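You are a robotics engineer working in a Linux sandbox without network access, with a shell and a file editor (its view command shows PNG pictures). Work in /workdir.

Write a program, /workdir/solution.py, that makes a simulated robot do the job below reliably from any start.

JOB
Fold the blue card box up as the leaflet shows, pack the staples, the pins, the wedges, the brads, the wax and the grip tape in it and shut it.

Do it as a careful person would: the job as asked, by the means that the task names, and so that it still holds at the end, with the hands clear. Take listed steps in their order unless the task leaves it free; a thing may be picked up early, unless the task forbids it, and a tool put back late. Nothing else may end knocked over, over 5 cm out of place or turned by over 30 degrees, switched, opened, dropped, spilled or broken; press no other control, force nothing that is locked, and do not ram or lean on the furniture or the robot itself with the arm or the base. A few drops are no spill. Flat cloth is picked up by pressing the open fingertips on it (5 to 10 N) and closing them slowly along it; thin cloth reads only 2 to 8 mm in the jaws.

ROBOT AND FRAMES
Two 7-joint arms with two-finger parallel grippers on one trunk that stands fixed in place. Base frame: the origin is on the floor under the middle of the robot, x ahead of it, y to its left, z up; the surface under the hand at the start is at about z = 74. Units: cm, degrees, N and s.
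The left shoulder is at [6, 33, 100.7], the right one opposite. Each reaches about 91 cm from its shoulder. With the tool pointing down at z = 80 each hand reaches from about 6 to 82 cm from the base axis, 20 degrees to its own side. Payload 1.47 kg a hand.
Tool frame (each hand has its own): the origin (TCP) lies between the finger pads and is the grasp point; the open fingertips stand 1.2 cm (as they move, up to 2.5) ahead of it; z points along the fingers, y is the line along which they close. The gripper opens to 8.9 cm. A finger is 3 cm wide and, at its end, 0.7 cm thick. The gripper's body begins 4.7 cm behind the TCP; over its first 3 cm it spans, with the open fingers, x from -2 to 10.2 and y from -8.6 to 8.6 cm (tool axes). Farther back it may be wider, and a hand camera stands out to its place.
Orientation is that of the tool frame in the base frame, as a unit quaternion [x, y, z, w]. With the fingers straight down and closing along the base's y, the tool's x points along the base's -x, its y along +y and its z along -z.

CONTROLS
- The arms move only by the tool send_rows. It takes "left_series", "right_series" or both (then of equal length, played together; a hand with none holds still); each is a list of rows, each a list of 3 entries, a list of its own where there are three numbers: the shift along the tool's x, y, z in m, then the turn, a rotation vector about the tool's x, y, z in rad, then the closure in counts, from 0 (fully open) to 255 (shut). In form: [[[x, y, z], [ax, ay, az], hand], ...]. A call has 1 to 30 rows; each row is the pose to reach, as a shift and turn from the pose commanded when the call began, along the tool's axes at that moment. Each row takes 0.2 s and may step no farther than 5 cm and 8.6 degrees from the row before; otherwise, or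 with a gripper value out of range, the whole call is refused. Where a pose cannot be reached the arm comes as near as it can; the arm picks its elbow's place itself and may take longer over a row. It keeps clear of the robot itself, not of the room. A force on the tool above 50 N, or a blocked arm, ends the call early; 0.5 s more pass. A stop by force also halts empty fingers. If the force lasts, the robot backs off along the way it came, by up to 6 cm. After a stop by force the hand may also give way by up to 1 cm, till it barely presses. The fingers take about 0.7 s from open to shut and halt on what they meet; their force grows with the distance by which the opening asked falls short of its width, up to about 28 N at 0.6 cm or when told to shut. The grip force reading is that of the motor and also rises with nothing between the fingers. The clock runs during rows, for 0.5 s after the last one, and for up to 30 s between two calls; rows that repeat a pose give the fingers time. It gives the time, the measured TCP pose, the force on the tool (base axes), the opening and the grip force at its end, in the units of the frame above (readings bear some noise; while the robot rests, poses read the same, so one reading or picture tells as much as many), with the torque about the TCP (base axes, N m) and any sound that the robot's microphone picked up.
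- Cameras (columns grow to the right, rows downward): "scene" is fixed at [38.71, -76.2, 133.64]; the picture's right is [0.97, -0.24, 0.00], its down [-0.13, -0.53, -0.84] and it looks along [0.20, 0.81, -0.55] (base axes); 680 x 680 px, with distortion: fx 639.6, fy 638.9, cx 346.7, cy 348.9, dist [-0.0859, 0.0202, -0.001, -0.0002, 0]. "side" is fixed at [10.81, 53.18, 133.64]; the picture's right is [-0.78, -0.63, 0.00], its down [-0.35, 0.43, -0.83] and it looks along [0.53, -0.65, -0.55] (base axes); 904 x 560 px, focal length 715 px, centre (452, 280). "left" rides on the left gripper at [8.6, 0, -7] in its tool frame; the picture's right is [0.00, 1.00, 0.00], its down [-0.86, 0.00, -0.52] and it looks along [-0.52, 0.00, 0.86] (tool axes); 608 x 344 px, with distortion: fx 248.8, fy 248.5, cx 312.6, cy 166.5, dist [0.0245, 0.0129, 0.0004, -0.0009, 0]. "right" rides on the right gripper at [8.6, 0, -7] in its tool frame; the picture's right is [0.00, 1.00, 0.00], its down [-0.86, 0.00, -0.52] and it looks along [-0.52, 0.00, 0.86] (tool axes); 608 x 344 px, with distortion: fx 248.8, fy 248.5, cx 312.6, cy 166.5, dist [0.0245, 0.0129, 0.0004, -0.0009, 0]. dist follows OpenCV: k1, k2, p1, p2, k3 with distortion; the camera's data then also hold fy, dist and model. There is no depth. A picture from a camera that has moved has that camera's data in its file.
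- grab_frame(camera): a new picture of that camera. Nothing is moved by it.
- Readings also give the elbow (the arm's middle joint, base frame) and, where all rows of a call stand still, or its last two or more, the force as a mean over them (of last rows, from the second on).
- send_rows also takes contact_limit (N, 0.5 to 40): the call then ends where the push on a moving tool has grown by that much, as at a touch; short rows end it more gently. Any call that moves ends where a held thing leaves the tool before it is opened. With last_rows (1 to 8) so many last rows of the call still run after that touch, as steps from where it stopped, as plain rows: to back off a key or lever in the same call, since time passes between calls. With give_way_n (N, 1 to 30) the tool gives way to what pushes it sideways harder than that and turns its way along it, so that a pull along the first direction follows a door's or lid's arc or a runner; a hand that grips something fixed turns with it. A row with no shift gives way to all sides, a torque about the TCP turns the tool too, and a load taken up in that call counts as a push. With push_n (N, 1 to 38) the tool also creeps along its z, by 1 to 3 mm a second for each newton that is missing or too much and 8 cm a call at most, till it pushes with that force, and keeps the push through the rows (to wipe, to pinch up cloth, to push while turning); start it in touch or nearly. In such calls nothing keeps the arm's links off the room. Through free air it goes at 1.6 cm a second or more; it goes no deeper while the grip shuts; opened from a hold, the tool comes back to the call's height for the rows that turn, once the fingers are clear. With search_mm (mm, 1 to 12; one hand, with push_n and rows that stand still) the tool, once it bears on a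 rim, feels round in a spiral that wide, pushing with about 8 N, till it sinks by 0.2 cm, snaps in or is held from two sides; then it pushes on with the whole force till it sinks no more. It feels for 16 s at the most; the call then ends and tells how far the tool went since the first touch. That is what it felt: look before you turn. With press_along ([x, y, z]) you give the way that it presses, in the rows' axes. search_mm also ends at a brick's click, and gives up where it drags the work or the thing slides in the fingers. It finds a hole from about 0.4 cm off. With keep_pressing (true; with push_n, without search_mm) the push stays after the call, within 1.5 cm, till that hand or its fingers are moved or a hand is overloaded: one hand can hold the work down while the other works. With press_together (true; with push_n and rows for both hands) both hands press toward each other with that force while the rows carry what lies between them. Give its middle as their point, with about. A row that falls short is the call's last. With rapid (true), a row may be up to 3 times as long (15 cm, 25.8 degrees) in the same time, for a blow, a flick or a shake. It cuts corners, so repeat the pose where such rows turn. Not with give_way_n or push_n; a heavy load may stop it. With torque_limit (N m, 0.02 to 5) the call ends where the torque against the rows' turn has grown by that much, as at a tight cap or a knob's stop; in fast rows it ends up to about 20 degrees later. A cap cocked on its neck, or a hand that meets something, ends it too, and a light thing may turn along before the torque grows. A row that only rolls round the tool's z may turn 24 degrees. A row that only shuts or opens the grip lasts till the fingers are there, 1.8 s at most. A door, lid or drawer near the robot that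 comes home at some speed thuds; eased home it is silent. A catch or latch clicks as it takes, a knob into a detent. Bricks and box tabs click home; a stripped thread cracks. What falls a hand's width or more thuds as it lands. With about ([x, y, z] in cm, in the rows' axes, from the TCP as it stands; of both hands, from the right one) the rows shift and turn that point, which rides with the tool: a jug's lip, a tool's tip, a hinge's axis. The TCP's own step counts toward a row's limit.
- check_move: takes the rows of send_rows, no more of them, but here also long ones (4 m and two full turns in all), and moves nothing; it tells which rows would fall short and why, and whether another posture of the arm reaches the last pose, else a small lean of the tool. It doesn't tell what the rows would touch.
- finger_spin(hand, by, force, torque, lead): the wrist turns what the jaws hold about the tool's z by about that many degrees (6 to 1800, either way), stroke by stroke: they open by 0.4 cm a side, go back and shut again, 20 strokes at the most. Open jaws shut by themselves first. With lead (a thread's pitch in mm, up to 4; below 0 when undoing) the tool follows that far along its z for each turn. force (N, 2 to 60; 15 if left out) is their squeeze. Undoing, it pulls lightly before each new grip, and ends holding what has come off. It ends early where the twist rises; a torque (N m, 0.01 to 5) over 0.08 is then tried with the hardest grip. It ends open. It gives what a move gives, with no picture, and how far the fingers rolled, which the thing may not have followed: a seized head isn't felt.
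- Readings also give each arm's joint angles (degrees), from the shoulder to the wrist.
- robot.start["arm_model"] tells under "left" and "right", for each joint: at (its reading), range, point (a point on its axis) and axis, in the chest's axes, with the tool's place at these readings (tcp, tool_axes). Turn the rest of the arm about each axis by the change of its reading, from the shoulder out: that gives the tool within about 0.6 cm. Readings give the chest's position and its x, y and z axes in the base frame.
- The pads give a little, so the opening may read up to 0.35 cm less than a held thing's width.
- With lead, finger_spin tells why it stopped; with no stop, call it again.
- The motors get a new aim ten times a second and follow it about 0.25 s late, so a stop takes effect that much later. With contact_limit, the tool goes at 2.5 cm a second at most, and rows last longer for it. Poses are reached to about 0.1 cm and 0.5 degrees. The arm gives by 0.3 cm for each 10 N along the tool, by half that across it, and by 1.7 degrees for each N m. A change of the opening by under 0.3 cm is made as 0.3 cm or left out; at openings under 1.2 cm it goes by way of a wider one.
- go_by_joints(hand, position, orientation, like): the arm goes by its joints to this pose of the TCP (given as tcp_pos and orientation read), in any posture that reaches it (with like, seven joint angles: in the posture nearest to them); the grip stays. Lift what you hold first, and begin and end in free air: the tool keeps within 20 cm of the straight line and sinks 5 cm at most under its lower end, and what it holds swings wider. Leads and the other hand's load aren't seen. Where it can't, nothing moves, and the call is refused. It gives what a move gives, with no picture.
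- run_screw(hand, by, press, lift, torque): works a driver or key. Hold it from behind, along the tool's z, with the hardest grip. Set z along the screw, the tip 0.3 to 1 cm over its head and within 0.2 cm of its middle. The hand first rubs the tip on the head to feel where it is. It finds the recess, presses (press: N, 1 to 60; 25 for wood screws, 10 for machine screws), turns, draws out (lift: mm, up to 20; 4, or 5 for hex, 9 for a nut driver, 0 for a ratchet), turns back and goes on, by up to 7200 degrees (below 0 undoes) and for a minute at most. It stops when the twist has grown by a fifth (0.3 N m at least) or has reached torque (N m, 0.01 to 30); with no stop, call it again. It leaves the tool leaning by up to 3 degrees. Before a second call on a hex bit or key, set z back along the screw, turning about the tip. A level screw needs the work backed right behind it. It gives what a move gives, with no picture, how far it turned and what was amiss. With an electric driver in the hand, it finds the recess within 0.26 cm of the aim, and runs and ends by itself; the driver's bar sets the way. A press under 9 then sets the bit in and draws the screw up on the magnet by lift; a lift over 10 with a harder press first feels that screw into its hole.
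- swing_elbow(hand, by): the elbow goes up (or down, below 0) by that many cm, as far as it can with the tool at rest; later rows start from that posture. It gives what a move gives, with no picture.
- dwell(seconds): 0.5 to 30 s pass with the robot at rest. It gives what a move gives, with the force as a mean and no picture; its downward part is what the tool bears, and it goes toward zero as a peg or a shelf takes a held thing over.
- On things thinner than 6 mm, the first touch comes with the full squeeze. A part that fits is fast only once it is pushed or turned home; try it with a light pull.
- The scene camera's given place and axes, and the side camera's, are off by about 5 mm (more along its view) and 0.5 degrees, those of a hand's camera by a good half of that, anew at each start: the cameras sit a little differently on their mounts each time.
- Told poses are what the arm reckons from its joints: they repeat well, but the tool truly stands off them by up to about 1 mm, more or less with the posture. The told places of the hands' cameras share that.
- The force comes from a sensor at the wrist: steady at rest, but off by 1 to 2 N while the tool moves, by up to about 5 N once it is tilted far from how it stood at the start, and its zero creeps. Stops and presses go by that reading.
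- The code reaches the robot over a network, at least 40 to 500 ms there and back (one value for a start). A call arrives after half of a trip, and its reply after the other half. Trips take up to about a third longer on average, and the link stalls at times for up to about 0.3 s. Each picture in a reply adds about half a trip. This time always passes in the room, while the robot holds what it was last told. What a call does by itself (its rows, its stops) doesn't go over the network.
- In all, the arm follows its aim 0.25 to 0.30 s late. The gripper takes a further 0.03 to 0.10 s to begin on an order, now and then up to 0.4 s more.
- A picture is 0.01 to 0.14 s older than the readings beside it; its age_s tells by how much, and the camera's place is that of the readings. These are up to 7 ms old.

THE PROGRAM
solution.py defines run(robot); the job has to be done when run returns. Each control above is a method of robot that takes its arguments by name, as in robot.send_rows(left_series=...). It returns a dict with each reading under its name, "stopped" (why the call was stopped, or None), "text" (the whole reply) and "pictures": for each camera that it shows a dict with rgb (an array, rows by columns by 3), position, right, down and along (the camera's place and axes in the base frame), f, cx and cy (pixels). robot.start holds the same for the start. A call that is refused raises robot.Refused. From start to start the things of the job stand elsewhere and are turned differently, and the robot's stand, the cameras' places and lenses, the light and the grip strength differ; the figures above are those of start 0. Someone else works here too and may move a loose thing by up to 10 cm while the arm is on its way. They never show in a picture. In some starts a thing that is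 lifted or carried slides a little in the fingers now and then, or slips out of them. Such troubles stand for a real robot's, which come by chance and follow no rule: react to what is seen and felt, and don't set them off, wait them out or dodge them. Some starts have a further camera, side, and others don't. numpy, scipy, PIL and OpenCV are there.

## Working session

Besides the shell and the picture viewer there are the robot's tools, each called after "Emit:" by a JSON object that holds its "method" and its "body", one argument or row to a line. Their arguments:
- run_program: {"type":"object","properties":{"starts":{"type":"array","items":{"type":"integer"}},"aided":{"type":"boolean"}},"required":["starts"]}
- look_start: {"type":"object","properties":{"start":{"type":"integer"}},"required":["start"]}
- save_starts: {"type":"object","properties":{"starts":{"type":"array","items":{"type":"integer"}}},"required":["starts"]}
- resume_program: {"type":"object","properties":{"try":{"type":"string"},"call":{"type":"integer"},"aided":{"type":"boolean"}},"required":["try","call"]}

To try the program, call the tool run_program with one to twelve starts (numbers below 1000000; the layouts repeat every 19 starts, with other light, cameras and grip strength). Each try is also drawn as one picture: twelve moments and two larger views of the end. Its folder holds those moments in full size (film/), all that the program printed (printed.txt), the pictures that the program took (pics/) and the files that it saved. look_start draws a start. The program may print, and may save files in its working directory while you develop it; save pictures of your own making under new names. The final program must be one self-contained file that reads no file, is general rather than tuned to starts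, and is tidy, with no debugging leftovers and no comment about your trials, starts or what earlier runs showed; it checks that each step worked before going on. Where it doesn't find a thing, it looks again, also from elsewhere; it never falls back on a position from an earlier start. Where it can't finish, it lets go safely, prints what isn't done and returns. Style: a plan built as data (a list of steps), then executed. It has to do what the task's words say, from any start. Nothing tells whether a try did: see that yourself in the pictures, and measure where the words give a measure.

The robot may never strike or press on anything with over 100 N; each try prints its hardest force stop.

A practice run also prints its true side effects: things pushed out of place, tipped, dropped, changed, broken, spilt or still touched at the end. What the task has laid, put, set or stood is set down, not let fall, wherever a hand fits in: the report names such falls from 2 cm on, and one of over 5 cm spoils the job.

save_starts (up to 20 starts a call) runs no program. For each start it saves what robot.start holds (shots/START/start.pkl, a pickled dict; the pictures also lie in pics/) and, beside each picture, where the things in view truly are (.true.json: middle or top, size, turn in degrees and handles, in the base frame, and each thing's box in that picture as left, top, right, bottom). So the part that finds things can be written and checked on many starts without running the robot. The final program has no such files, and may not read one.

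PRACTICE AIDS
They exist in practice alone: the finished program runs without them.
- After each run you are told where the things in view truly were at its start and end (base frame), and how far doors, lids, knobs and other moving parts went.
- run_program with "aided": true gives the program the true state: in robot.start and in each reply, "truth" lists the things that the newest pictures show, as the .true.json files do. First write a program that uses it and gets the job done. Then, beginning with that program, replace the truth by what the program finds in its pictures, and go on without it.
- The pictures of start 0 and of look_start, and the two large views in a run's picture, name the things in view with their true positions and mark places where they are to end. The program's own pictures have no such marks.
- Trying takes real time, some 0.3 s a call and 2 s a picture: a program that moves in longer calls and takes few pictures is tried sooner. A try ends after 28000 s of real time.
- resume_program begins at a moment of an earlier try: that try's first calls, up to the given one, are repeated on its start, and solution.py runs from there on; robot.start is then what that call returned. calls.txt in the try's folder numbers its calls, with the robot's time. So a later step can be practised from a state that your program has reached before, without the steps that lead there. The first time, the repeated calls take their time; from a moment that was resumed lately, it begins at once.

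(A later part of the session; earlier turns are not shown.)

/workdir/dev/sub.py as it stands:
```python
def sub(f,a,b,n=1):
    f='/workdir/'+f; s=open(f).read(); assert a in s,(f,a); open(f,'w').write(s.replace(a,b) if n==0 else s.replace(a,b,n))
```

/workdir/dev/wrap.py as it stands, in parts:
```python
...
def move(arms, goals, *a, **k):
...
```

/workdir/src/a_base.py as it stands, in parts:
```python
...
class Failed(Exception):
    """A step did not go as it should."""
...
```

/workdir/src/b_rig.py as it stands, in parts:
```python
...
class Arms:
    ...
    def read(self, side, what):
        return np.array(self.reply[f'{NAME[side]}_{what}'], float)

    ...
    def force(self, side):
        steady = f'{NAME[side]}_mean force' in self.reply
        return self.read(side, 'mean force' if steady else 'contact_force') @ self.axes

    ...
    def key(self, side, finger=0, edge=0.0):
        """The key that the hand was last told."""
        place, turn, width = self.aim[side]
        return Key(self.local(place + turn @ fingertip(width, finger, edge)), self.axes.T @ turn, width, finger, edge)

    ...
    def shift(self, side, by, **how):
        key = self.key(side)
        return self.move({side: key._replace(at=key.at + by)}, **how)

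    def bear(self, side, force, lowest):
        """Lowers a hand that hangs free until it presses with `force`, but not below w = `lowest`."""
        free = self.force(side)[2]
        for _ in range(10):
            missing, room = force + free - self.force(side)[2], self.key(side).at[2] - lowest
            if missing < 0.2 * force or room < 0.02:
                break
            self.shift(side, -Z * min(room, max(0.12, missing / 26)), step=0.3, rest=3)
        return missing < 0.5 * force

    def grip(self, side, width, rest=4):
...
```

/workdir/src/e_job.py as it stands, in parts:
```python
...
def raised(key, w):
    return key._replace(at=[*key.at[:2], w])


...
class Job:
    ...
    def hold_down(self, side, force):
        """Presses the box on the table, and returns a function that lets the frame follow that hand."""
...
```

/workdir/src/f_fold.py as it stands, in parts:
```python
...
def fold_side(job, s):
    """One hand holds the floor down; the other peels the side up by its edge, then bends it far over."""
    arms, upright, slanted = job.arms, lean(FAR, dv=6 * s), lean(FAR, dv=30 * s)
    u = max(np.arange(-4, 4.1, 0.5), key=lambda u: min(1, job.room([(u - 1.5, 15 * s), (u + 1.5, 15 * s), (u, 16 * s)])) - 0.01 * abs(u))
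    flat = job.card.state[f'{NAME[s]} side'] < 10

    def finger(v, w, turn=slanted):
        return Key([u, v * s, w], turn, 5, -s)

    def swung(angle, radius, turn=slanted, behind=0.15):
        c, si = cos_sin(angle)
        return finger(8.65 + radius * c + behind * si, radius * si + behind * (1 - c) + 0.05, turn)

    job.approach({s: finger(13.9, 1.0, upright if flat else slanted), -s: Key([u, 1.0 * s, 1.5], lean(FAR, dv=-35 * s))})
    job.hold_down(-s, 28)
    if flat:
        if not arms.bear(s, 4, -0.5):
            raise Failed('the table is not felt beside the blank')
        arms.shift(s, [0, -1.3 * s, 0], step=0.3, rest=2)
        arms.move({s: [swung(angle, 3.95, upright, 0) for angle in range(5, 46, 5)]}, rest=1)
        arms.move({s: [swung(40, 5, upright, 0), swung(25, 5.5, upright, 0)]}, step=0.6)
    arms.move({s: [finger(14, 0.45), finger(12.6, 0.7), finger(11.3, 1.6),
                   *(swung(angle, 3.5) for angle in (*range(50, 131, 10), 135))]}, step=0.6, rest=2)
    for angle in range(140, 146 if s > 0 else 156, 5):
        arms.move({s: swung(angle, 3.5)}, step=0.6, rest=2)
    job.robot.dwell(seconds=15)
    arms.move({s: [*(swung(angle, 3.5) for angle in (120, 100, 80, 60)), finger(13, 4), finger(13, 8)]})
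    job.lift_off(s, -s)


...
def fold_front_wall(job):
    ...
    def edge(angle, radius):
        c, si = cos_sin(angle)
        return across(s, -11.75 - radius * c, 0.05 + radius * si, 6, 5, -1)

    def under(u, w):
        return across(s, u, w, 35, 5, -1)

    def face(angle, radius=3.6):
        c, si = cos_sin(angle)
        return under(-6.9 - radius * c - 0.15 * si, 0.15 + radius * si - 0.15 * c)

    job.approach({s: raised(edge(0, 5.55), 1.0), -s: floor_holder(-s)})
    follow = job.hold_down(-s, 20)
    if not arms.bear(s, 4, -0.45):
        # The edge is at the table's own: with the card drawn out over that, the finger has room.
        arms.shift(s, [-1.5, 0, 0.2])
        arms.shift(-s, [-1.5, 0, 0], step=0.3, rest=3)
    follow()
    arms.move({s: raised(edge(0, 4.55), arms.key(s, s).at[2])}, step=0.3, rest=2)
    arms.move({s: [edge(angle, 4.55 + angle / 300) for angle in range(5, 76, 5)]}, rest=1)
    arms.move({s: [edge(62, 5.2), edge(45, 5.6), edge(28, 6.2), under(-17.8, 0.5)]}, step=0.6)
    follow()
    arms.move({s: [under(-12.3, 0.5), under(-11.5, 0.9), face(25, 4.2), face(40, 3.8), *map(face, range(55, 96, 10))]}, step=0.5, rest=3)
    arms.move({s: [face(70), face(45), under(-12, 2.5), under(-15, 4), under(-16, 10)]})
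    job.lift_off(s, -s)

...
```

Emit:
{"method": "resume_program", "body": {
  "try": "042_start18",
  "call": 18,
  "aided": true
}}

```text
start 18: the program ran to its end; ended at 233 s after 111 calls; force stops 0; side effects: none; picture: runs/047_start18/film.png
truly, at the start (base frame, cm): blue card box middle [35.9, 5.8, 74.1], turned -81.0 degrees; staples middle [65.2, 27.6, 74.9], turned -96.0 degrees; blue card box inside top [36.1, 5.9, 74.3], turned -81.0 degrees; pins middle [24.7, -12.1, 74.9], turned 166.0 degrees; wedges middle [45.4, 32.0, 74.9], turned 92.0 degrees; brads middle [38.1, -12.4, 74.9], turned 160.0 degrees; wax middle [51.5, -9.4, 74.9], turned -179.0 degrees; grip tape middle [25.8, 34.4, 74.9], turned 151.0 degrees; blue card box right side middle [37.7, -5.1, 74.1], turned to 0.0 degrees (shut 90.0, open 0.0); blue card box right back ear middle [46.8, -3.5, 74.1], turned to 0.0 degrees (shut 90.0, open 0.0); blue card box left back ear middle [43.2, 18.3, 74.1], turned to 0.0 degrees (shut 90.0, open 0.0); blue card box right front ear middle [28.3, -6.6, 74.1], turned to -0.0 degrees (shut 90.0, open 0.0); blue card box left side middle [34.1, 16.8, 74.1], turned to 0.0 degrees (shut 90.0, open 0.0); blue card box back wall middle [45.1, 7.4, 74.1], turned to -0.0 degrees (shut 90.0, open 0.0); blue card box left lid wing middle [52.4, 18.7, 74.1], turned to 0.0 degrees (shut 90.0, open 0.0); blue card box front wall middle [26.7, 4.3, 74.1], turned to -0.0 degrees (shut 90.0, open 0.0)
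truly, at the end (base frame, cm): blue card box middle [36.4, 6.3, 74.2], turned -79.0 degrees; staples middle [65.2, 27.6, 74.9], turned -96.0 degrees; blue card box inside top [36.5, 6.4, 74.3], turned -79.0 degrees; pins middle [24.7, -12.1, 74.9], turned 166.0 degrees; wedges middle [45.4, 32.0, 74.9], turned 92.0 degrees; brads middle [38.1, -12.4, 74.9], turned 160.0 degrees; wax middle [51.5, -9.4, 74.9], turned -179.0 degrees; grip tape middle [25.8, 34.4, 74.9], turned 151.0 degrees; blue card box left side middle [34.7, 15.1, 76.6], turned to 83.5 degrees (shut 90.0, open 0.0); blue card box right side middle [38.0, -2.6, 76.5], turned to 79.9 degrees (shut 90.0, open 0.0); blue card box left back ear middle [43.8, 16.8, 76.6], turned to -0.6 degrees (shut 90.0, open 0.0); blue card box right back ear middle [47.2, -1.3, 76.4], turned to -10.6 degrees (shut 90.0, open 0.0); blue card box left front ear middle [28.5, 11.0, 76.9], turned to 84.8 degrees (shut 90.0, open 0.0); blue card box right front ear middle [28.8, -4.7, 76.4], turned to -8.3 degrees (shut 90.0, open 0.0); blue card box back wall middle [45.5, 8.1, 74.2], turned to -0.4 degrees (shut 90.0, open 0.0); blue card box left lid wing middle [52.6, 19.6, 74.1], turned to 0.0 degrees (shut 90.0, open 0.0)
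truly, parts that move: blue card box right side turns from 90 (shut) to 0 (open) degrees: 0 at the start, 0 to 144.7 on the way, 79.9 at the end; blue card box right back ear turns from 90 (shut) to 0 (open) degrees: 0 at the start, -24.1 to 0.1 on the way, -10.6 at the end; blue card box left back ear turns from 90 (shut) to 0 (open) degrees: 0 at the start, -11.9 to 0.1 on the way, -0.6 at the end; blue card box right front ear turns from 90 (shut) to 0 (open) degrees: -0 at the start, -24.1 to -0 on the way, -8.3 at the end; blue card box left side turns from 90 (shut) to 0 (open) degrees: 0 at the start, 0 to 140.3 on the way, 83.5 at the end; blue card box back wall turns from 90 (shut) to 0 (open) degrees: -0 at the start, -1.1 to 0.2 on the way, -0.4 at the end; blue card box left lid wing turns from 90 (shut) to 0 (open) degrees: 0 at the start, 0 to 0 on the way, 0 at the end; blue card box front wall turns from 90 (shut) to 0 (open) degrees: -0 at the start, -0 to 2.5 on the way, 2.5 at the end
84 rs=79/86 rfe=0/-11 rbe=0/-11
    unwind left [ 46. -46.   2. 165.   1.  61.  57.]
    unwind right [ 44.  18.  -1. 104.   0.  58.  33.]
    #101 approach:632 l [-12.38  12.28   2.31] d[0.02 0.03 0.01] F[-0.  0.  0.] w1.59 r [ 9.34 -2.98  1.31] d[0.04 0.02 0.01] F[0. 0. 0.] w5.99
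   glance v5 q=0.53 d= [-0.06 -0.   -0.18]
    #105 hold_down:639 r [ 9.3  -3.01  0.5 ] d[ 0.   -0.01 -0.03] F[0. 0. 0.] w5.99
    #106 hold_down:639 r [ 9.4  -2.92  0.28] d[0.1  0.08 0.52] F[-2. -1.  8.] w6.07
    #107 hold_down:639 r [ 9.42 -2.88  0.26] d[0.12 0.12 0.95] F[-5. -2. 15.] w6.22
    #108 hold_down:639 r [ 9.42 -2.86  0.25] d[0.12 0.14 1.11] F[-6. -3. 19.] w6.25
    #109 fold_ear:774 l [-2.26  7.02  1.12] d[-0.06  0.12  0.02] F[-2.  3.  1.] w4.03
    #110 fold_ear:776 l [-2.21  7.47  1.09] d[-0.01  0.14 -0.01] F[-0.  4.  1.] w2.81
    #111 fold_ear:777 l [-4.5   5.99  2.99] d[ 0.   -0.01 -0.01] F[-0.  0.  0.] w7.96
    #112 lift_off:659 l [-4.57  6.02 12.02] d[-0.07  0.02  0.02] F[-0.  1.  0.] w7.96
    #113 fold_ear:779 l [-4.44 13.02 14.  ] d[0.06 0.02 0.  ] F[-0.  0.  1.] w2.00
    #115 play:207 l [-4.6  12.99 14.02] d[-0.1  -0.01  0.02] F[-1.  0. -0.] w2.00 r [ 9.28 -3.    4.78] d[-0.02 -0.    0.03] F[-0.  0.  0.] w5.99
    #116 lift_off:659 r [ 9.32 -2.98 12.02] d[0.02 0.02 0.02] F[-0. -0.  0.] w5.99
    #117 look:585 l [ 2.91 14.02 16.97] d[-0.09  0.02 -0.03] F[-0.  1.  0.] w0.00 r [  3.   -14.03  17.01] d[ 0.   -0.03  0.01] F[-0. -0.  0.] w0.00
  [120 t=212 v6] left front ear in: q=0.72 err(0.1,0.1,-1) ls=84/84 lfe=84/85 rs=79/86 rfe=0/-11 rbe=0/-11
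    unwind right [ 31. -26.  20. 151.  10.  54.  34.]
    unwind left [ 31.   1.  -1. 127.   0.  52.  39.]
   stop[123] stopped in row 7 (right hand): the force on the tool changed by as much as was asked; the commanded pose now lies on the row's line, as far along as t
    #123 approach:632 r [-12.36 -12.17   2.72] d[-0.  0. -0.] F[-0. -0.  2.] w1.59 l [9.23 2.99 3.51] d[-0. -0. -0.] F[-0.  1. -0.] w5.99
Trouble in "fold the right front ear in": something is in the way
    #124 let_go:680 l [ 9.17  2.99 19.02] d[-0.1  -0.01  0.02] F[-0.  0.  0.] w5.99
    #125 let_go:680 r [-12.35 -12.2   18.99] d[-0.02 -0.01 -0.01] F[ 0.  0. -0.] w1.59
    #126 look:585 l [ 3.   14.04 16.94] d[ 0.    0.04 -0.06] F[0. 1. 0.] w0.00 r [  3.01 -14.02  16.98] d[ 0.01 -0.02 -0.02] F[-0.  0.  0.] w0.00
  [129 t=233 v7] right front ear in: q=0.73 err(0.1,0.1,-1) ls=83/84 lfe=84/85 rs=69/80 rfe=0/-8 rbe=0/-11
calls 129 sim 233 real 331
```

```bash
cd /workdir && grep -E "^      t|fold_side:75[14]|^  \[|fold_inner|heard|Troub" runs/047*/printed.txt | cut -c1-130 | grep -v "^      t[0-9]* fw=0 wt=0 iw=0 ls=.* rs=0 rfe=0XX"
```

```text
      t1 fw=0 wt=-0 ls=-0 lfe=0 rs=0 box [0.  0.2 0.1] 0
      t2 fw=0 wt=-0 ls=41 lfe=0 rs=0 box [0.  0.2 0.1] 0
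      t3 fw=0 wt=-0 ls=16 lfe=0 rs=0 box [0.  0.2 0.1] 0
    #43 fold_side:751 l [-0.03  4.15  4.17] d[-0.03  0.03  0.14] F[0. 4. 1.] w5.07
      t4 fw=0 wt=-0 ls=133 lfe=0 rs=0 box [0.  0.2 0.1] 0
    #45 fold_side:754 l [-0.03  3.98  4.02] d[-0.03  0.08  0.2 ] F[-1.  6.  3.] w5.07
      t5 fw=0 wt=-0 ls=136 lfe=-3 rs=0 box [0.  0.2 0.1] 0
    #47 fold_side:754 l [-0.01  3.86  3.81] d[-0.01  0.16  0.23] F[-2.  7.  7.] w5.07
      t6 fw=0 wt=-0 ls=140 lfe=-10 rs=0 box [0.  0.2 0.1] 0
      t7 fw=0 wt=-0 ls=84 lfe=-1 rs=0 box [0.1 0.1 0.1] 0
  [56 t=94 v2] left side up: q=0.79 err(0.1,-0.1,-0) ls=82/84
      t8 fw=0 wt=-0 ls=84 rs=0 rfe=-0 box [-0.   0.1  0.1] 0
      t9 fw=0 wt=-0 ls=84 rs=39 rfe=-0 box [-0.   0.1  0.1] 0
      t10 fw=0 wt=-0 ls=84 rs=14 rfe=-0 box [-0.   0.1  0.1] 0
    #81 fold_side:751 r [ 2.06 -4.21  4.26] d[ 0.06 -0.09  0.23] F[-1. -3.  1.] w5.03
      t11 fw=0 wt=-0 ls=84 rs=130 rfe=-0 box [-0.   0.1  0.1] 0
    #83 fold_side:754 r [ 2.06 -3.96  4.07] d[ 0.06 -0.06  0.25] F[-1. -3.  2.] w5.03
      t12 fw=0 wt=-0 ls=84 rs=135 rfe=-1 box [-0.   0.1  0.1] 0
    #85 fold_side:754 r [ 2.08 -3.88  3.9 ] d[ 0.08 -0.17  0.32] F[-2. -5.  5.] w5.03
      t13 fw=0 wt=-0 ls=84 rs=137 rfe=-5 box [-0.   0.1  0.1] 0
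    #87 fold_side:754 r [ 2.08 -3.78  3.71] d[ 0.08 -0.25  0.38] F[-3. -6.  7.] w5.07
      t14 fw=0 wt=-0 ls=84 rs=140 rfe=-12 box [-0.   0.1  0.1] 0
    #89 fold_side:754 r [ 2.08 -3.68  3.54] d[ 0.08 -0.3   0.47] F[-4. -8.  8.] w5.14
      t15 fw=0 wt=-0 ls=84 rs=143 rfe=-19 box [-0.   0.1  0.1] 0
      t16 fw=-0 wt=-0 ls=84 lfe=-1 rs=86 box [0.1 0.  0.1] 0
  [98 t=169 v4] right side up: q=0.74 err(0.1,-0.1,-0) ls=82/84 rs=79/86 rfe=0/-11 rbe=0/-11
  [120 t=212 v6] left front ear in: q=0.72 err(0.1,0.1,-1) ls=84/84 lfe=84/85 rs=79/86 rfe=0/-11 rbe=0/-11
Trouble in "fold the right front ear in": something is in the way
  [129 t=233 v7] right front ear in: q=0.73 err(0.1,0.1,-1) ls=83/84 lfe=84/85 rs=69/80 rfe=0/-8 rbe=0/-11
```

```bash
cd /workdir && cat > /tmp/e.py <<'EOF'
exec(open('/workdir/dev/sub.py').read())
sub('src/f_fold.py', '''    for angle in range(140, 166 if s > 0 else 151, 5):''' if 0 else '''    for angle in range(140, 146 if s > 0 else 156, 5):
        arms.move({s: swung(angle, 3.5)}, step=0.6, rest=2)
''', '''    # The ears now come down on the flat card; pushed much harder, they would be bent backward.
    for angle in range(138, 154, 3):
        arms.move({s: swung(angle, 3.5)}, rest=3)
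        if np.linalg.norm(arms.force(s) - free) > 8:
            break
''')
sub('src/f_fold.py', '''    job.hold_down(-s, 28)
''', '''    free = arms.force(s)
    job.hold_down(-s, 28)
''')
sub('src/f_fold.py', "(*range(50, 131, 10), 135))", "range(50, 131, 10))")
EOF
python3 /tmp/e.py; grep -n "range(50, 131" src/f_fold.py; dev/b "verbose=2, resume=('042_start18',18), stop=7, tries=1, trace=['fold_inner_wall'], cams=['scene'], focus=[-4,0,3], show=['left side','right side','front wall','wall top','inner wall','left front ear','right front ear']"
```

```text
59:                   *(swung(angle, 3.5) for angle in range(50, 131, 10))]}, step=0.6, rest=2)
```

Emit:
{"method": "resume_program", "body": {
  "try": "042_start18",
  "call": 18,
  "aided": true
}}

```text
start 18: the program ran to its end; ended at 323 s after 147 calls; force stops 0; side effects: none; picture: runs/048_start18/film.png
truly, at the start (base frame, cm): blue card box middle [35.9, 5.8, 74.1], turned -81.0 degrees; staples middle [65.2, 27.6, 74.9], turned -96.0 degrees; blue card box inside top [36.1, 5.9, 74.3], turned -81.0 degrees; pins middle [24.7, -12.1, 74.9], turned 166.0 degrees; wedges middle [45.4, 32.0, 74.9], turned 92.0 degrees; brads middle [38.1, -12.4, 74.9], turned 160.0 degrees; wax middle [51.5, -9.4, 74.9], turned -179.0 degrees; grip tape middle [25.8, 34.4, 74.9], turned 151.0 degrees; blue card box right side middle [37.7, -5.1, 74.1], turned to 0.0 degrees (shut 90.0, open 0.0); blue card box right back ear middle [46.8, -3.5, 74.1], turned to 0.0 degrees (shut 90.0, open 0.0); blue card box left back ear middle [43.2, 18.3, 74.1], turned to 0.0 degrees (shut 90.0, open 0.0); blue card box right front ear middle [28.3, -6.6, 74.1], turned to -0.0 degrees (shut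 90.0, open 0.0); blue card box left side middle [34.1, 16.8, 74.1], turned to 0.0 degrees (shut 90.0, open 0.0); blue card box back wall middle [45.1, 7.4, 74.1], turned to -0.0 degrees (shut 90.0, open 0.0); blue card box left lid wing middle [52.4, 18.7, 74.1], turned to 0.0 degrees (shut 90.0, open 0.0); blue card box front wall middle [26.7, 4.3, 74.1], turned to -0.0 degrees (shut 90.0, open 0.0)
truly, at the end (base frame, cm): blue card box middle [35.9, 5.8, 74.1], turned -81.0 degrees; staples middle [65.2, 27.6, 74.9], turned -96.0 degrees; blue card box inside top [36.1, 5.9, 74.3], turned -81.0 degrees; pins middle [24.7, -12.1, 74.9], turned 166.0 degrees; wedges middle [45.4, 32.0, 74.9], turned 92.0 degrees; brads middle [38.1, -12.4, 74.9], turned 160.0 degrees; wax middle [51.5, -9.4, 74.9], turned -179.0 degrees; grip tape middle [25.8, 34.4, 74.9], turned 151.0 degrees; blue card box left side middle [34.5, 14.6, 76.6], turned to 83.9 degrees (shut 90.0, open 0.0); blue card box right side middle [37.4, -2.9, 76.6], turned to 84.2 degrees (shut 90.0, open 0.0); blue card box left back ear middle [43.6, 16.2, 76.5], turned to -0.5 degrees (shut 90.0, open 0.0); blue card box right back ear middle [46.5, -1.4, 76.5], turned to -0.6 degrees (shut 90.0, open 0.0); blue card box right front ear middle [30.1, -1.2, 76.8], turned to 83.8 degrees (shut 90.0, open 0.0); blue card box left front ear middle [28.2, 10.6, 76.8], turned to 83.8 degrees (shut 90.0, open 0.0); blue card box back wall middle [45.1, 7.4, 74.2], turned to 0.0 degrees (shut 90.0, open 0.0); blue card box left lid wing middle [52.5, 18.7, 74.2], turned to 0.1 degrees (shut 90.0, open 0.0)
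truly, parts that move: blue card box right side turns from 90 (shut) to 0 (open) degrees: 0 at the start, 0 to 141.5 on the way, 84.2 at the end; blue card box right back ear turns from 90 (shut) to 0 (open) degrees: 0 at the start, -14.5 to 0.1 on the way, -0.6 at the end; blue card box left back ear turns from 90 (shut) to 0 (open) degrees: 0 at the start, -13.4 to 0.1 on the way, -0.5 at the end; blue card box right front ear turns from 90 (shut) to 0 (open) degrees: -0 at the start, -14.5 to 152.5 on the way, 83.8 at the end; blue card box left side turns from 90 (shut) to 0 (open) degrees: 0 at the start, 0 to 140.9 on the way, 83.9 at the end; blue card box back wall turns from 90 (shut) to 0 (open) degrees: -0 at the start, -0 to 0.2 on the way, 0 at the end; blue card box left lid wing turns from 90 (shut) to 0 (open) degrees: 0 at the start, 0 to 0.1 on the way, 0.1 at the end; blue card box front wall turns from 90 (shut) to 0 (open) degrees: -0 at the start, -0.1 to -0 on the way, -0 at the end
  #136 hold_down:639 l [5.03 0.45 0.6 ] d[ 0.03 -0.05  0.45] F[-4.  4. 11.] w0.00
    #137 hold_down:639 l [5.06 0.42 0.57] d[ 0.06 -0.08  0.77] F[-6.  5. 18.] w0.00
    #138 fold_front_wall:817 r [-14.88   0.     1.17] d[-0.06  0.    0.06] F[0. 0. 0.] w5.00
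    #139 fold_front_wall:817 r [-14.89   0.03   0.98] d[-0.08  0.03  0.03] F[0. 0. 0.] w5.00
    #140 fold_front_wall:817 r [-14.86   0.01   0.8 ] d[-0.05  0.01  0.  ] F[0. 0. 0.] w5.00
    #141 fold_front_wall:817 r [-14.88   0.02   0.69] d[-0.07  0.02  0.05] F[ 0. -0.  0.] w5.00
    #142 fold_front_wall:817 r [-14.93   0.01   0.5 ] d[-0.11  0.01  0.01] F[0. 0. 0.] w5.00
    #143 fold_front_wall:817 r [-14.85  -0.07   0.32] d[-0.03 -0.07 -0.01] F[0. 0. 0.] w5.00
    #144 fold_front_wall:817 r [-14.86  -0.05   0.23] d[-0.05 -0.05  0.05] F[0. 0. 0.] w5.00
    #145 fold_front_wall:817 r [-14.88  -0.03   0.03] d[-0.07 -0.03  0.01] F[ 0. -0.  0.] w5.00
    #146 fold_front_wall:817 r [-14.88  -0.03   0.01] d[-0.07 -0.03  0.14] F[ 0. -0.  2.] w5.00
    #147 fold_front_wall:817 r [-14.87  -0.03  -0.01] d[-0.06 -0.03  0.23] F[-0. -2.  5.] w5.03
    #148 fold_front_wall:819 r [-16.38   0.01   0.01] d[-0.07  0.01  0.05] F[ 1. -1.  2.] w5.03
    #149 fold_front_wall:820 l [4.24 0.34 0.56] d[ 0.74 -0.16  0.76] F[ 6.  1. 11.] w0.00
    #150 fold_front_wall:822 r [-13.85   0.01   0.03] d[-0.04  0.01  0.08] F[ 0. -0.  0.] w5.00
    #151 fold_front_wall:823 r [-10.54   0.04   5.02] d[-0.03  0.04  0.07] F[ 0.  0. -0.] w5.00
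    #152 fold_front_wall:824 r [-15.77   0.01   1.93] d[-0.02  0.01 -0.  ] F[ 0.  1. -1.] w5.00
    #154 fold_front_wall:826 r [-4.72 -0.01  5.25] d[-0.03 -0.01  0.06] F[ 0.  0. -0.] w5.00
    #155 fold_front_wall:827 r [-14.     0.    11.46] d[-0.04  0.    0.03] F[ 0.  0. -0.] w5.00
    #156 lift_off:659 r [-13.99  -0.    13.48] d[-0.03 -0.    0.05] F[ 0.  0. -0.] w5.00 l [ 4.52  0.64 12.05] d[0.02 0.05 0.05] F[-0.  1.  0.] w0.00
    #158 look:585 l [ 2.99 13.99 16.96] d[-0.01 -0.01 -0.04] F[-0.  1.  0.] w0.00 r [  3.   -13.96  17.09] d[-0.    0.04  0.09] F[ 0. -0. -0.] w0.00
  [161 t=320 v10] front wall up: q=0.78 err(0.2,0.1,0) ls=84/84 lfe=82/84 rs=80/84 rfe=85/84
Trouble in "fold the front wall up": the front wall is at 0 degrees
    #162 look:585 l [ 3.   14.01 16.99] d[ 0.    0.01 -0.01] F[-0.  1. -0.] w0.00 r [  3.   -14.02  17.04] d[-0.   -0.02  0.04] F[ 0. -0. -0.] w0.00
  [165 t=322 v11] front wall up: q=0.79 err(0.2,0.1,0) ls=84/84 lfe=82/84 rs=81/84 rfe=85/84
calls 165 sim 322 real 399
```

```bash
cd /workdir && grep -E "^      t|fold_side:75[5-7]|^  \[|fold_inner|heard|Troub|pinch" runs/048*/printed.txt | cut -c1-130 | head -50
```

```text
    #41 fold_side:756 l [-0.01  4.14  4.02] d[-0.01  0.15  0.12] F[-0.  5.  1.] w5.07
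    #42 fold_side:756 l [0.01 4.01 3.91] d[0.01 0.15 0.14] F[-2.  6.  4.] w5.07
    #43 fold_side:756 l [-0.01  3.92  3.82] d[-0.01  0.18  0.2 ] F[-2.  6.  5.] w5.07
    #44 fold_side:756 l [0.01 3.83 3.75] d[0.01 0.2  0.27] F[-1.  7.  6.] w5.07
  [51 t=96 v2] left side up: q=0.79 err(0.1,-0.1,-0) ls=82/84
    #74 fold_side:756 r [ 1.99 -4.01  4.06] d[-0.01 -0.03  0.16] F[-1. -2.  3.] w5.03
    #75 fold_side:756 r [ 2.01 -3.92  4.01] d[ 0.01 -0.06  0.24] F[-1. -4.  4.] w5.03
    #76 fold_side:756 r [ 2.03 -3.87  3.87] d[ 0.03 -0.13  0.24] F[-2. -5.  5.] w5.07
    #77 fold_side:756 r [ 2.03 -3.84  3.74] d[ 0.03 -0.2   0.26] F[-2. -5.  6.] w5.07
    #78 fold_side:756 r [ 2.02 -3.74  3.65] d[ 0.02 -0.21  0.32] F[-2. -6.  7.] w5.07
  [85 t=172 v4] right side up: q=0.77 err(0.2,0.0,-1) ls=84/84 rs=79/84
  [107 t=213 v6] left front ear in: q=0.78 err(0.2,0.1,-1) ls=84/84 lfe=82/84 rs=79/84
  [128 t=253 v8] right front ear in: q=0.77 err(0.2,0.1,-1) ls=84/84 lfe=82/84 rs=80/84 rfe=85/84
  [161 t=320 v10] front wall up: q=0.78 err(0.2,0.1,0) ls=84/84 lfe=82/84 rs=80/84 rfe=85/84
Trouble in "fold the front wall up": the front wall is at 0 degrees
  [165 t=322 v11] front wall up: q=0.79 err(0.2,0.1,0) ls=84/84 lfe=82/84 rs=81/84 rfe=85/84
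```

```bash
cd /workdir && cat > /tmp/e.py <<'EOF'
exec(open('/workdir/dev/sub.py').read())
sub('src/b_rig.py', '''        for _ in range(10):
            missing, room = force + free - self.force(side)[2], self.key(side).at[2] - lowest
            if missing < 0.2 * force or room < 0.02:
                break
            self.shift(side, -Z * min(room, max(0.12, missing / 26)), step=0.3, rest=3)
        return missing < 0.5 * force
''', '''        while True:
            missing, room = force + free - self.force(side)[2], self.key(side).at[2] - lowest
            if missing < 0.2 * force or room < 0.02:
                return missing < 0.5 * force
            self.shift(side, -Z * min(room, max(0.15, missing / 26)), step=0.3, rest=3)
''')
sub('src/f_fold.py', "0.05 + radius * si, 6, 5, -1)", "0.05 + radius * si, 6, 2.5, -1)")
sub('src/f_fold.py', '''    if not arms.bear(s, 4, -0.45):
        # The edge is at the table's own: with the card drawn out over that, the finger has room.
        arms.shift(s, [-1.5, 0, 0.2])
        arms.shift(-s, [-1.5, 0, 0], step=0.3, rest=3)
''', '''    # With the far finger on the card, the near one is just clear of the table, which may end here.
    if not arms.bear(s, 4, -0.5):
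        raise Failed('the inner wall is not under the fingers')
''')
sub('src/f_fold.py', "raised(edge(0, 5.55), 1.0)", "raised(edge(0, 5.55), 0.8)")
EOF
python3 /tmp/e.py; dev/b "verbose=2, resume=('048_start18',128), stop=7, tries=1, trace=['fold_inner_wall','fold_front_wall'], cams=['scene'], focus=[-6,0,3], show=['left side','right side','front wall','wall top','inner wall','left front ear','right front ear']"
```

```text
(no output)
```

Emit:
{"method": "resume_program", "body": {
  "try": "048_start18",
  "call": 128,
  "aided": true
}}

```text
start 18: the program ran to its end; ended at 309 s after 32 calls; force stops 1, the hardest at 50 N; side effects: none; picture: runs/049_start18/film.png
truly, at the start (base frame, cm): blue card box middle [35.9, 5.8, 74.1], turned -81.0 degrees; staples middle [65.2, 27.6, 74.9], turned -96.0 degrees; blue card box inside top [36.1, 5.9, 74.3], turned -81.0 degrees; pins middle [24.7, -12.1, 74.9], turned 166.0 degrees; wedges middle [45.4, 32.0, 74.9], turned 92.0 degrees; brads middle [38.1, -12.4, 74.9], turned 160.0 degrees; wax middle [51.5, -9.4, 74.9], turned -179.0 degrees; grip tape middle [25.8, 34.4, 74.9], turned 151.0 degrees; blue card box right side middle [37.7, -5.1, 74.1], turned to 0.0 degrees (shut 90.0, open 0.0); blue card box right back ear middle [46.8, -3.5, 74.1], turned to 0.0 degrees (shut 90.0, open 0.0); blue card box left back ear middle [43.2, 18.3, 74.1], turned to 0.0 degrees (shut 90.0, open 0.0); blue card box right front ear middle [28.3, -6.6, 74.1], turned to -0.0 degrees (shut 90.0, open 0.0); blue card box left side middle [34.1, 16.8, 74.1], turned to 0.0 degrees (shut 90.0, open 0.0); blue card box back wall middle [45.1, 7.4, 74.1], turned to -0.0 degrees (shut 90.0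, open 0.0); blue card box left lid wing middle [52.4, 18.7, 74.1], turned to 0.0 degrees (shut 90.0, open 0.0); blue card box front wall middle [26.7, 4.3, 74.1], turned to -0.0 degrees (shut 90.0, open 0.0)
truly, at the end (base frame, cm): blue card box middle [37.8, 5.9, 74.1], turned -80.0 degrees; staples middle [65.2, 27.6, 74.9], turned -96.0 degrees; blue card box inside top [38.0, 6.0, 74.3], turned -80.0 degrees; pins middle [24.7, -12.1, 74.9], turned 166.0 degrees; wedges middle [45.4, 32.0, 74.9], turned 92.0 degrees; brads middle [38.1, -12.4, 74.9], turned 160.0 degrees; wax middle [51.5, -9.4, 74.9], turned -179.0 degrees; grip tape middle [25.8, 34.4, 74.9], turned 151.0 degrees; blue card box right side middle [39.3, -2.8, 76.6], turned to 84.2 degrees (shut 90.0, open 0.0); blue card box left side middle [36.3, 14.7, 76.6], turned to 83.9 degrees (shut 90.0, open 0.0); blue card box left back ear middle [45.5, 16.3, 76.5], turned to -0.5 degrees (shut 90.0, open 0.0); blue card box right back ear middle [48.4, -1.3, 76.5], turned to -0.6 degrees (shut 90.0, open 0.0); blue card box right front ear middle [32.0, -1.1, 76.8], turned to 83.7 degrees (shut 90.0, open 0.0); blue card box left front ear middle [30.0, 10.7, 76.8], turned to 83.8 degrees (shut 90.0, open 0.0); blue card box back wall middle [47.0, 7.5, 74.2], turned to 0.0 degrees (shut 90.0, open 0.0); blue card box left lid wing middle [54.3, 18.9, 74.2], turned to 0.1 degrees (shut 90.0, open 0.0)
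truly, parts that move: blue card box right side turns from 90 (shut) to 0 (open) degrees: 0 at the start, 0 to 141.5 on the way, 84.2 at the end; blue card box right back ear turns from 90 (shut) to 0 (open) degrees: 0 at the start, -14.5 to 0.1 on the way, -0.6 at the end; blue card box left back ear turns from 90 (shut) to 0 (open) degrees: 0 at the start, -13.4 to 0.1 on the way, -0.5 at the end; blue card box right front ear turns from 90 (shut) to 0 (open) degrees: -0 at the start, -14.5 to 152.5 on the way, 83.7 at the end; blue card box left side turns from 90 (shut) to 0 (open) degrees: 0 at the start, 0 to 140.9 on the way, 83.9 at the end; blue card box back wall turns from 90 (shut) to 0 (open) degrees: -0 at the start, -0 to 0.2 on the way, 0 at the end; blue card box left lid wing turns from 90 (shut) to 0 (open) degrees: 0 at the start, 0 to 0.1 on the way, 0.1 at the end; blue card box front wall turns from 90 (shut) to 0 (open) degrees: -0 at the start, -0.1 to 0.5 on the way, 0.2 at the end
approach:631 r [-16.07  -0.02   0.9 ] d[-0.01 -0.02 -0.03] F[0. 0. 0.] w2.48 l [4.99 0.54 1.73] d[-0.01  0.04  0.03] F[-0.  1.  0.] w0.00
   glance v1 q=0.58 d= [-0.4  -0.02  0.06]
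    #135 hold_down:638 l [5.   0.51 0.91] d[ 0.    0.01 -0.02] F[-0.  1. -0.] w0.00
    #136 hold_down:638 l [5.05 0.46 0.6 ] d[ 0.05 -0.04  0.44] F[-4.  3. 10.] w0.00
    #137 hold_down:638 l [5.09 0.44 0.57] d[ 0.09 -0.06  0.82] F[-6.  5. 18.] w0.00
    #138 fold_front_wall:817 r [-16.12  -0.03   0.81] d[-0.06 -0.03  0.04] F[0. 0. 0.] w2.48
    #139 fold_front_wall:817 r [-16.1   -0.02   0.62] d[-0.04 -0.02  0.01] F[0. 0. 0.] w2.48
    #140 fold_front_wall:817 r [-16.08   0.02   0.42] d[-0.03  0.02 -0.03] F[0. 0. 0.] w2.48
    #141 fold_front_wall:817 r [-16.12   0.03   0.35] d[-0.07  0.03  0.05] F[0. 0. 0.] w2.48
    #142 fold_front_wall:817 r [-16.13   0.03   0.16] d[-0.08  0.03  0.02] F[ 0. -0.  0.] w2.48
    #143 fold_front_wall:817 r [-16.11   0.04   0.13] d[-0.05  0.04  0.14] F[-1. -0.  3.] w2.48
    #144 fold_front_wall:817 r [-16.04   0.05   0.13] d[0.02 0.05 0.28] F[-0. -2.  6.] w2.52
    #145 fold_front_wall:820 r [-15.48   0.06   0.02] d[-0.43  0.06  0.18] F[-8.  0.  7.] w2.74
      t1 fw=-0 wt=-0 iw=0 ls=84 lfe=84 box [ 0.2 -0.2  0.1] 0
    #148 play:207 l [5.41 0.37 0.54] d[ 0.52 -0.2   0.79] F[ 0.  4. 17.] w0.00 r [-14.84   0.05   1.8 ] d[0.01 0.05 0.05] F[ 0.  0. -0.] w2.48
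    #149 fold_front_wall:821 r [-11.71   0.01   4.82] d[0.04 0.01 0.01] F[0. 0. 0.] w2.48
      t2 fw=0 wt=1 iw=1 ls=84 lfe=84 rfe=84 box [ 0.3 -0.2  0.1] 0
    #151 fold_front_wall:822 r [-15.73   0.05   1.93] d[ 0.02  0.05 -0.  ] F[ 0.  0. -0.] w5.03
      t3 fw=0 wt=1 iw=1 ls=84 rs=84 box [ 0.3 -0.2  0.1] 0
   stop[153] stopped in row 7 (left hand): the force on the tool passed its limit at 50 N (the readings are from after the stop); the commanded pose is now the mea
Trouble in "fold the front wall up": stopped in row 7 (left hand): the force on the tool passed its limit at 50 N (the readings are from after the stop); the commanded pose is now the measured one
    #154 let_go:679 r [-18.22   0.12  19.02] d[-0.09  0.05  0.02] F[ 0.  0. -0.] w5.03
    #155 let_go:679 l [ 6.69  2.88 19.  ] d[ 0.04 -0.05  0.  ] F[-0.  1.  0.] w0.00
    #157 look:584 l [ 3.08 13.97 17.  ] d[ 0.08 -0.03 -0.  ] F[-0.  1.  0.] w0.00 r [  3.05 -13.88  17.04] d[0.05 0.12 0.04] F[ 0. -0. -0.] w0.00
  [160 t=309 v2] front wall up: q=0.84 err(0.1,0.1,-1) ls=84/84 lfe=82/84 rs=82/84 rfe=85/84
calls 160 sim 309 real 63
```

```bash
cd /workdir && grep -E "^      t|^  \[|fold_inner|fold_front|heard|Troub|pinch" runs/049*/printed.txt | cut -c1-130 | head -40
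```

```text
    #138 fold_front_wall:817 r [-16.12  -0.03   0.81] d[-0.06 -0.03  0.04] F[0. 0. 0.] w2.48
    #139 fold_front_wall:817 r [-16.1   -0.02   0.62] d[-0.04 -0.02  0.01] F[0. 0. 0.] w2.48
    #140 fold_front_wall:817 r [-16.08   0.02   0.42] d[-0.03  0.02 -0.03] F[0. 0. 0.] w2.48
    #141 fold_front_wall:817 r [-16.12   0.03   0.35] d[-0.07  0.03  0.05] F[0. 0. 0.] w2.48
    #142 fold_front_wall:817 r [-16.13   0.03   0.16] d[-0.08  0.03  0.02] F[ 0. -0.  0.] w2.48
    #143 fold_front_wall:817 r [-16.11   0.04   0.13] d[-0.05  0.04  0.14] F[-1. -0.  3.] w2.48
    #144 fold_front_wall:817 r [-16.04   0.05   0.13] d[0.02 0.05 0.28] F[-0. -2.  6.] w2.52
    #145 fold_front_wall:820 r [-15.48   0.06   0.02] d[-0.43  0.06  0.18] F[-8.  0.  7.] w2.74
      t1 fw=-0 wt=-0 iw=0 ls=84 lfe=84 box [ 0.2 -0.2  0.1] 0
    #149 fold_front_wall:821 r [-11.71   0.01   4.82] d[0.04 0.01 0.01] F[0. 0. 0.] w2.48
      t2 fw=0 wt=1 iw=1 ls=84 lfe=84 rfe=84 box [ 0.3 -0.2  0.1] 0
    #151 fold_front_wall:822 r [-15.73   0.05   1.93] d[ 0.02  0.05 -0.  ] F[ 0.  0. -0.] w5.03
      t3 fw=0 wt=1 iw=1 ls=84 rs=84 box [ 0.3 -0.2  0.1] 0
Trouble in "fold the front wall up": stopped in row 7 (left hand): the force on the tool passed its limit at 50 N (the readings ar
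  [160 t=309 v2] front wall up: q=0.84 err(0.1,0.1,-1) ls=84/84 lfe=82/84 rs=82/84 rfe=85/84
```

```bash
cd /workdir && python3 - <<'EOF'
import cv2,numpy as np
d='runs/049_start18/'
a=cv2.imread(d+'v001.jpg'); b=cv2.imread(d+'v002.jpg')
t=np.hstack([cv2.imread(d+'t%03d.jpg'%i) for i in (1,2,3)]); t=np.pad(t,((0,0),(0,a.shape[1]-t.shape[1]),(0,0)))
cv2.imwrite('/tmp/m.png',np.vstack([a,b,t]))
EOF
```

```text
(no output)
```

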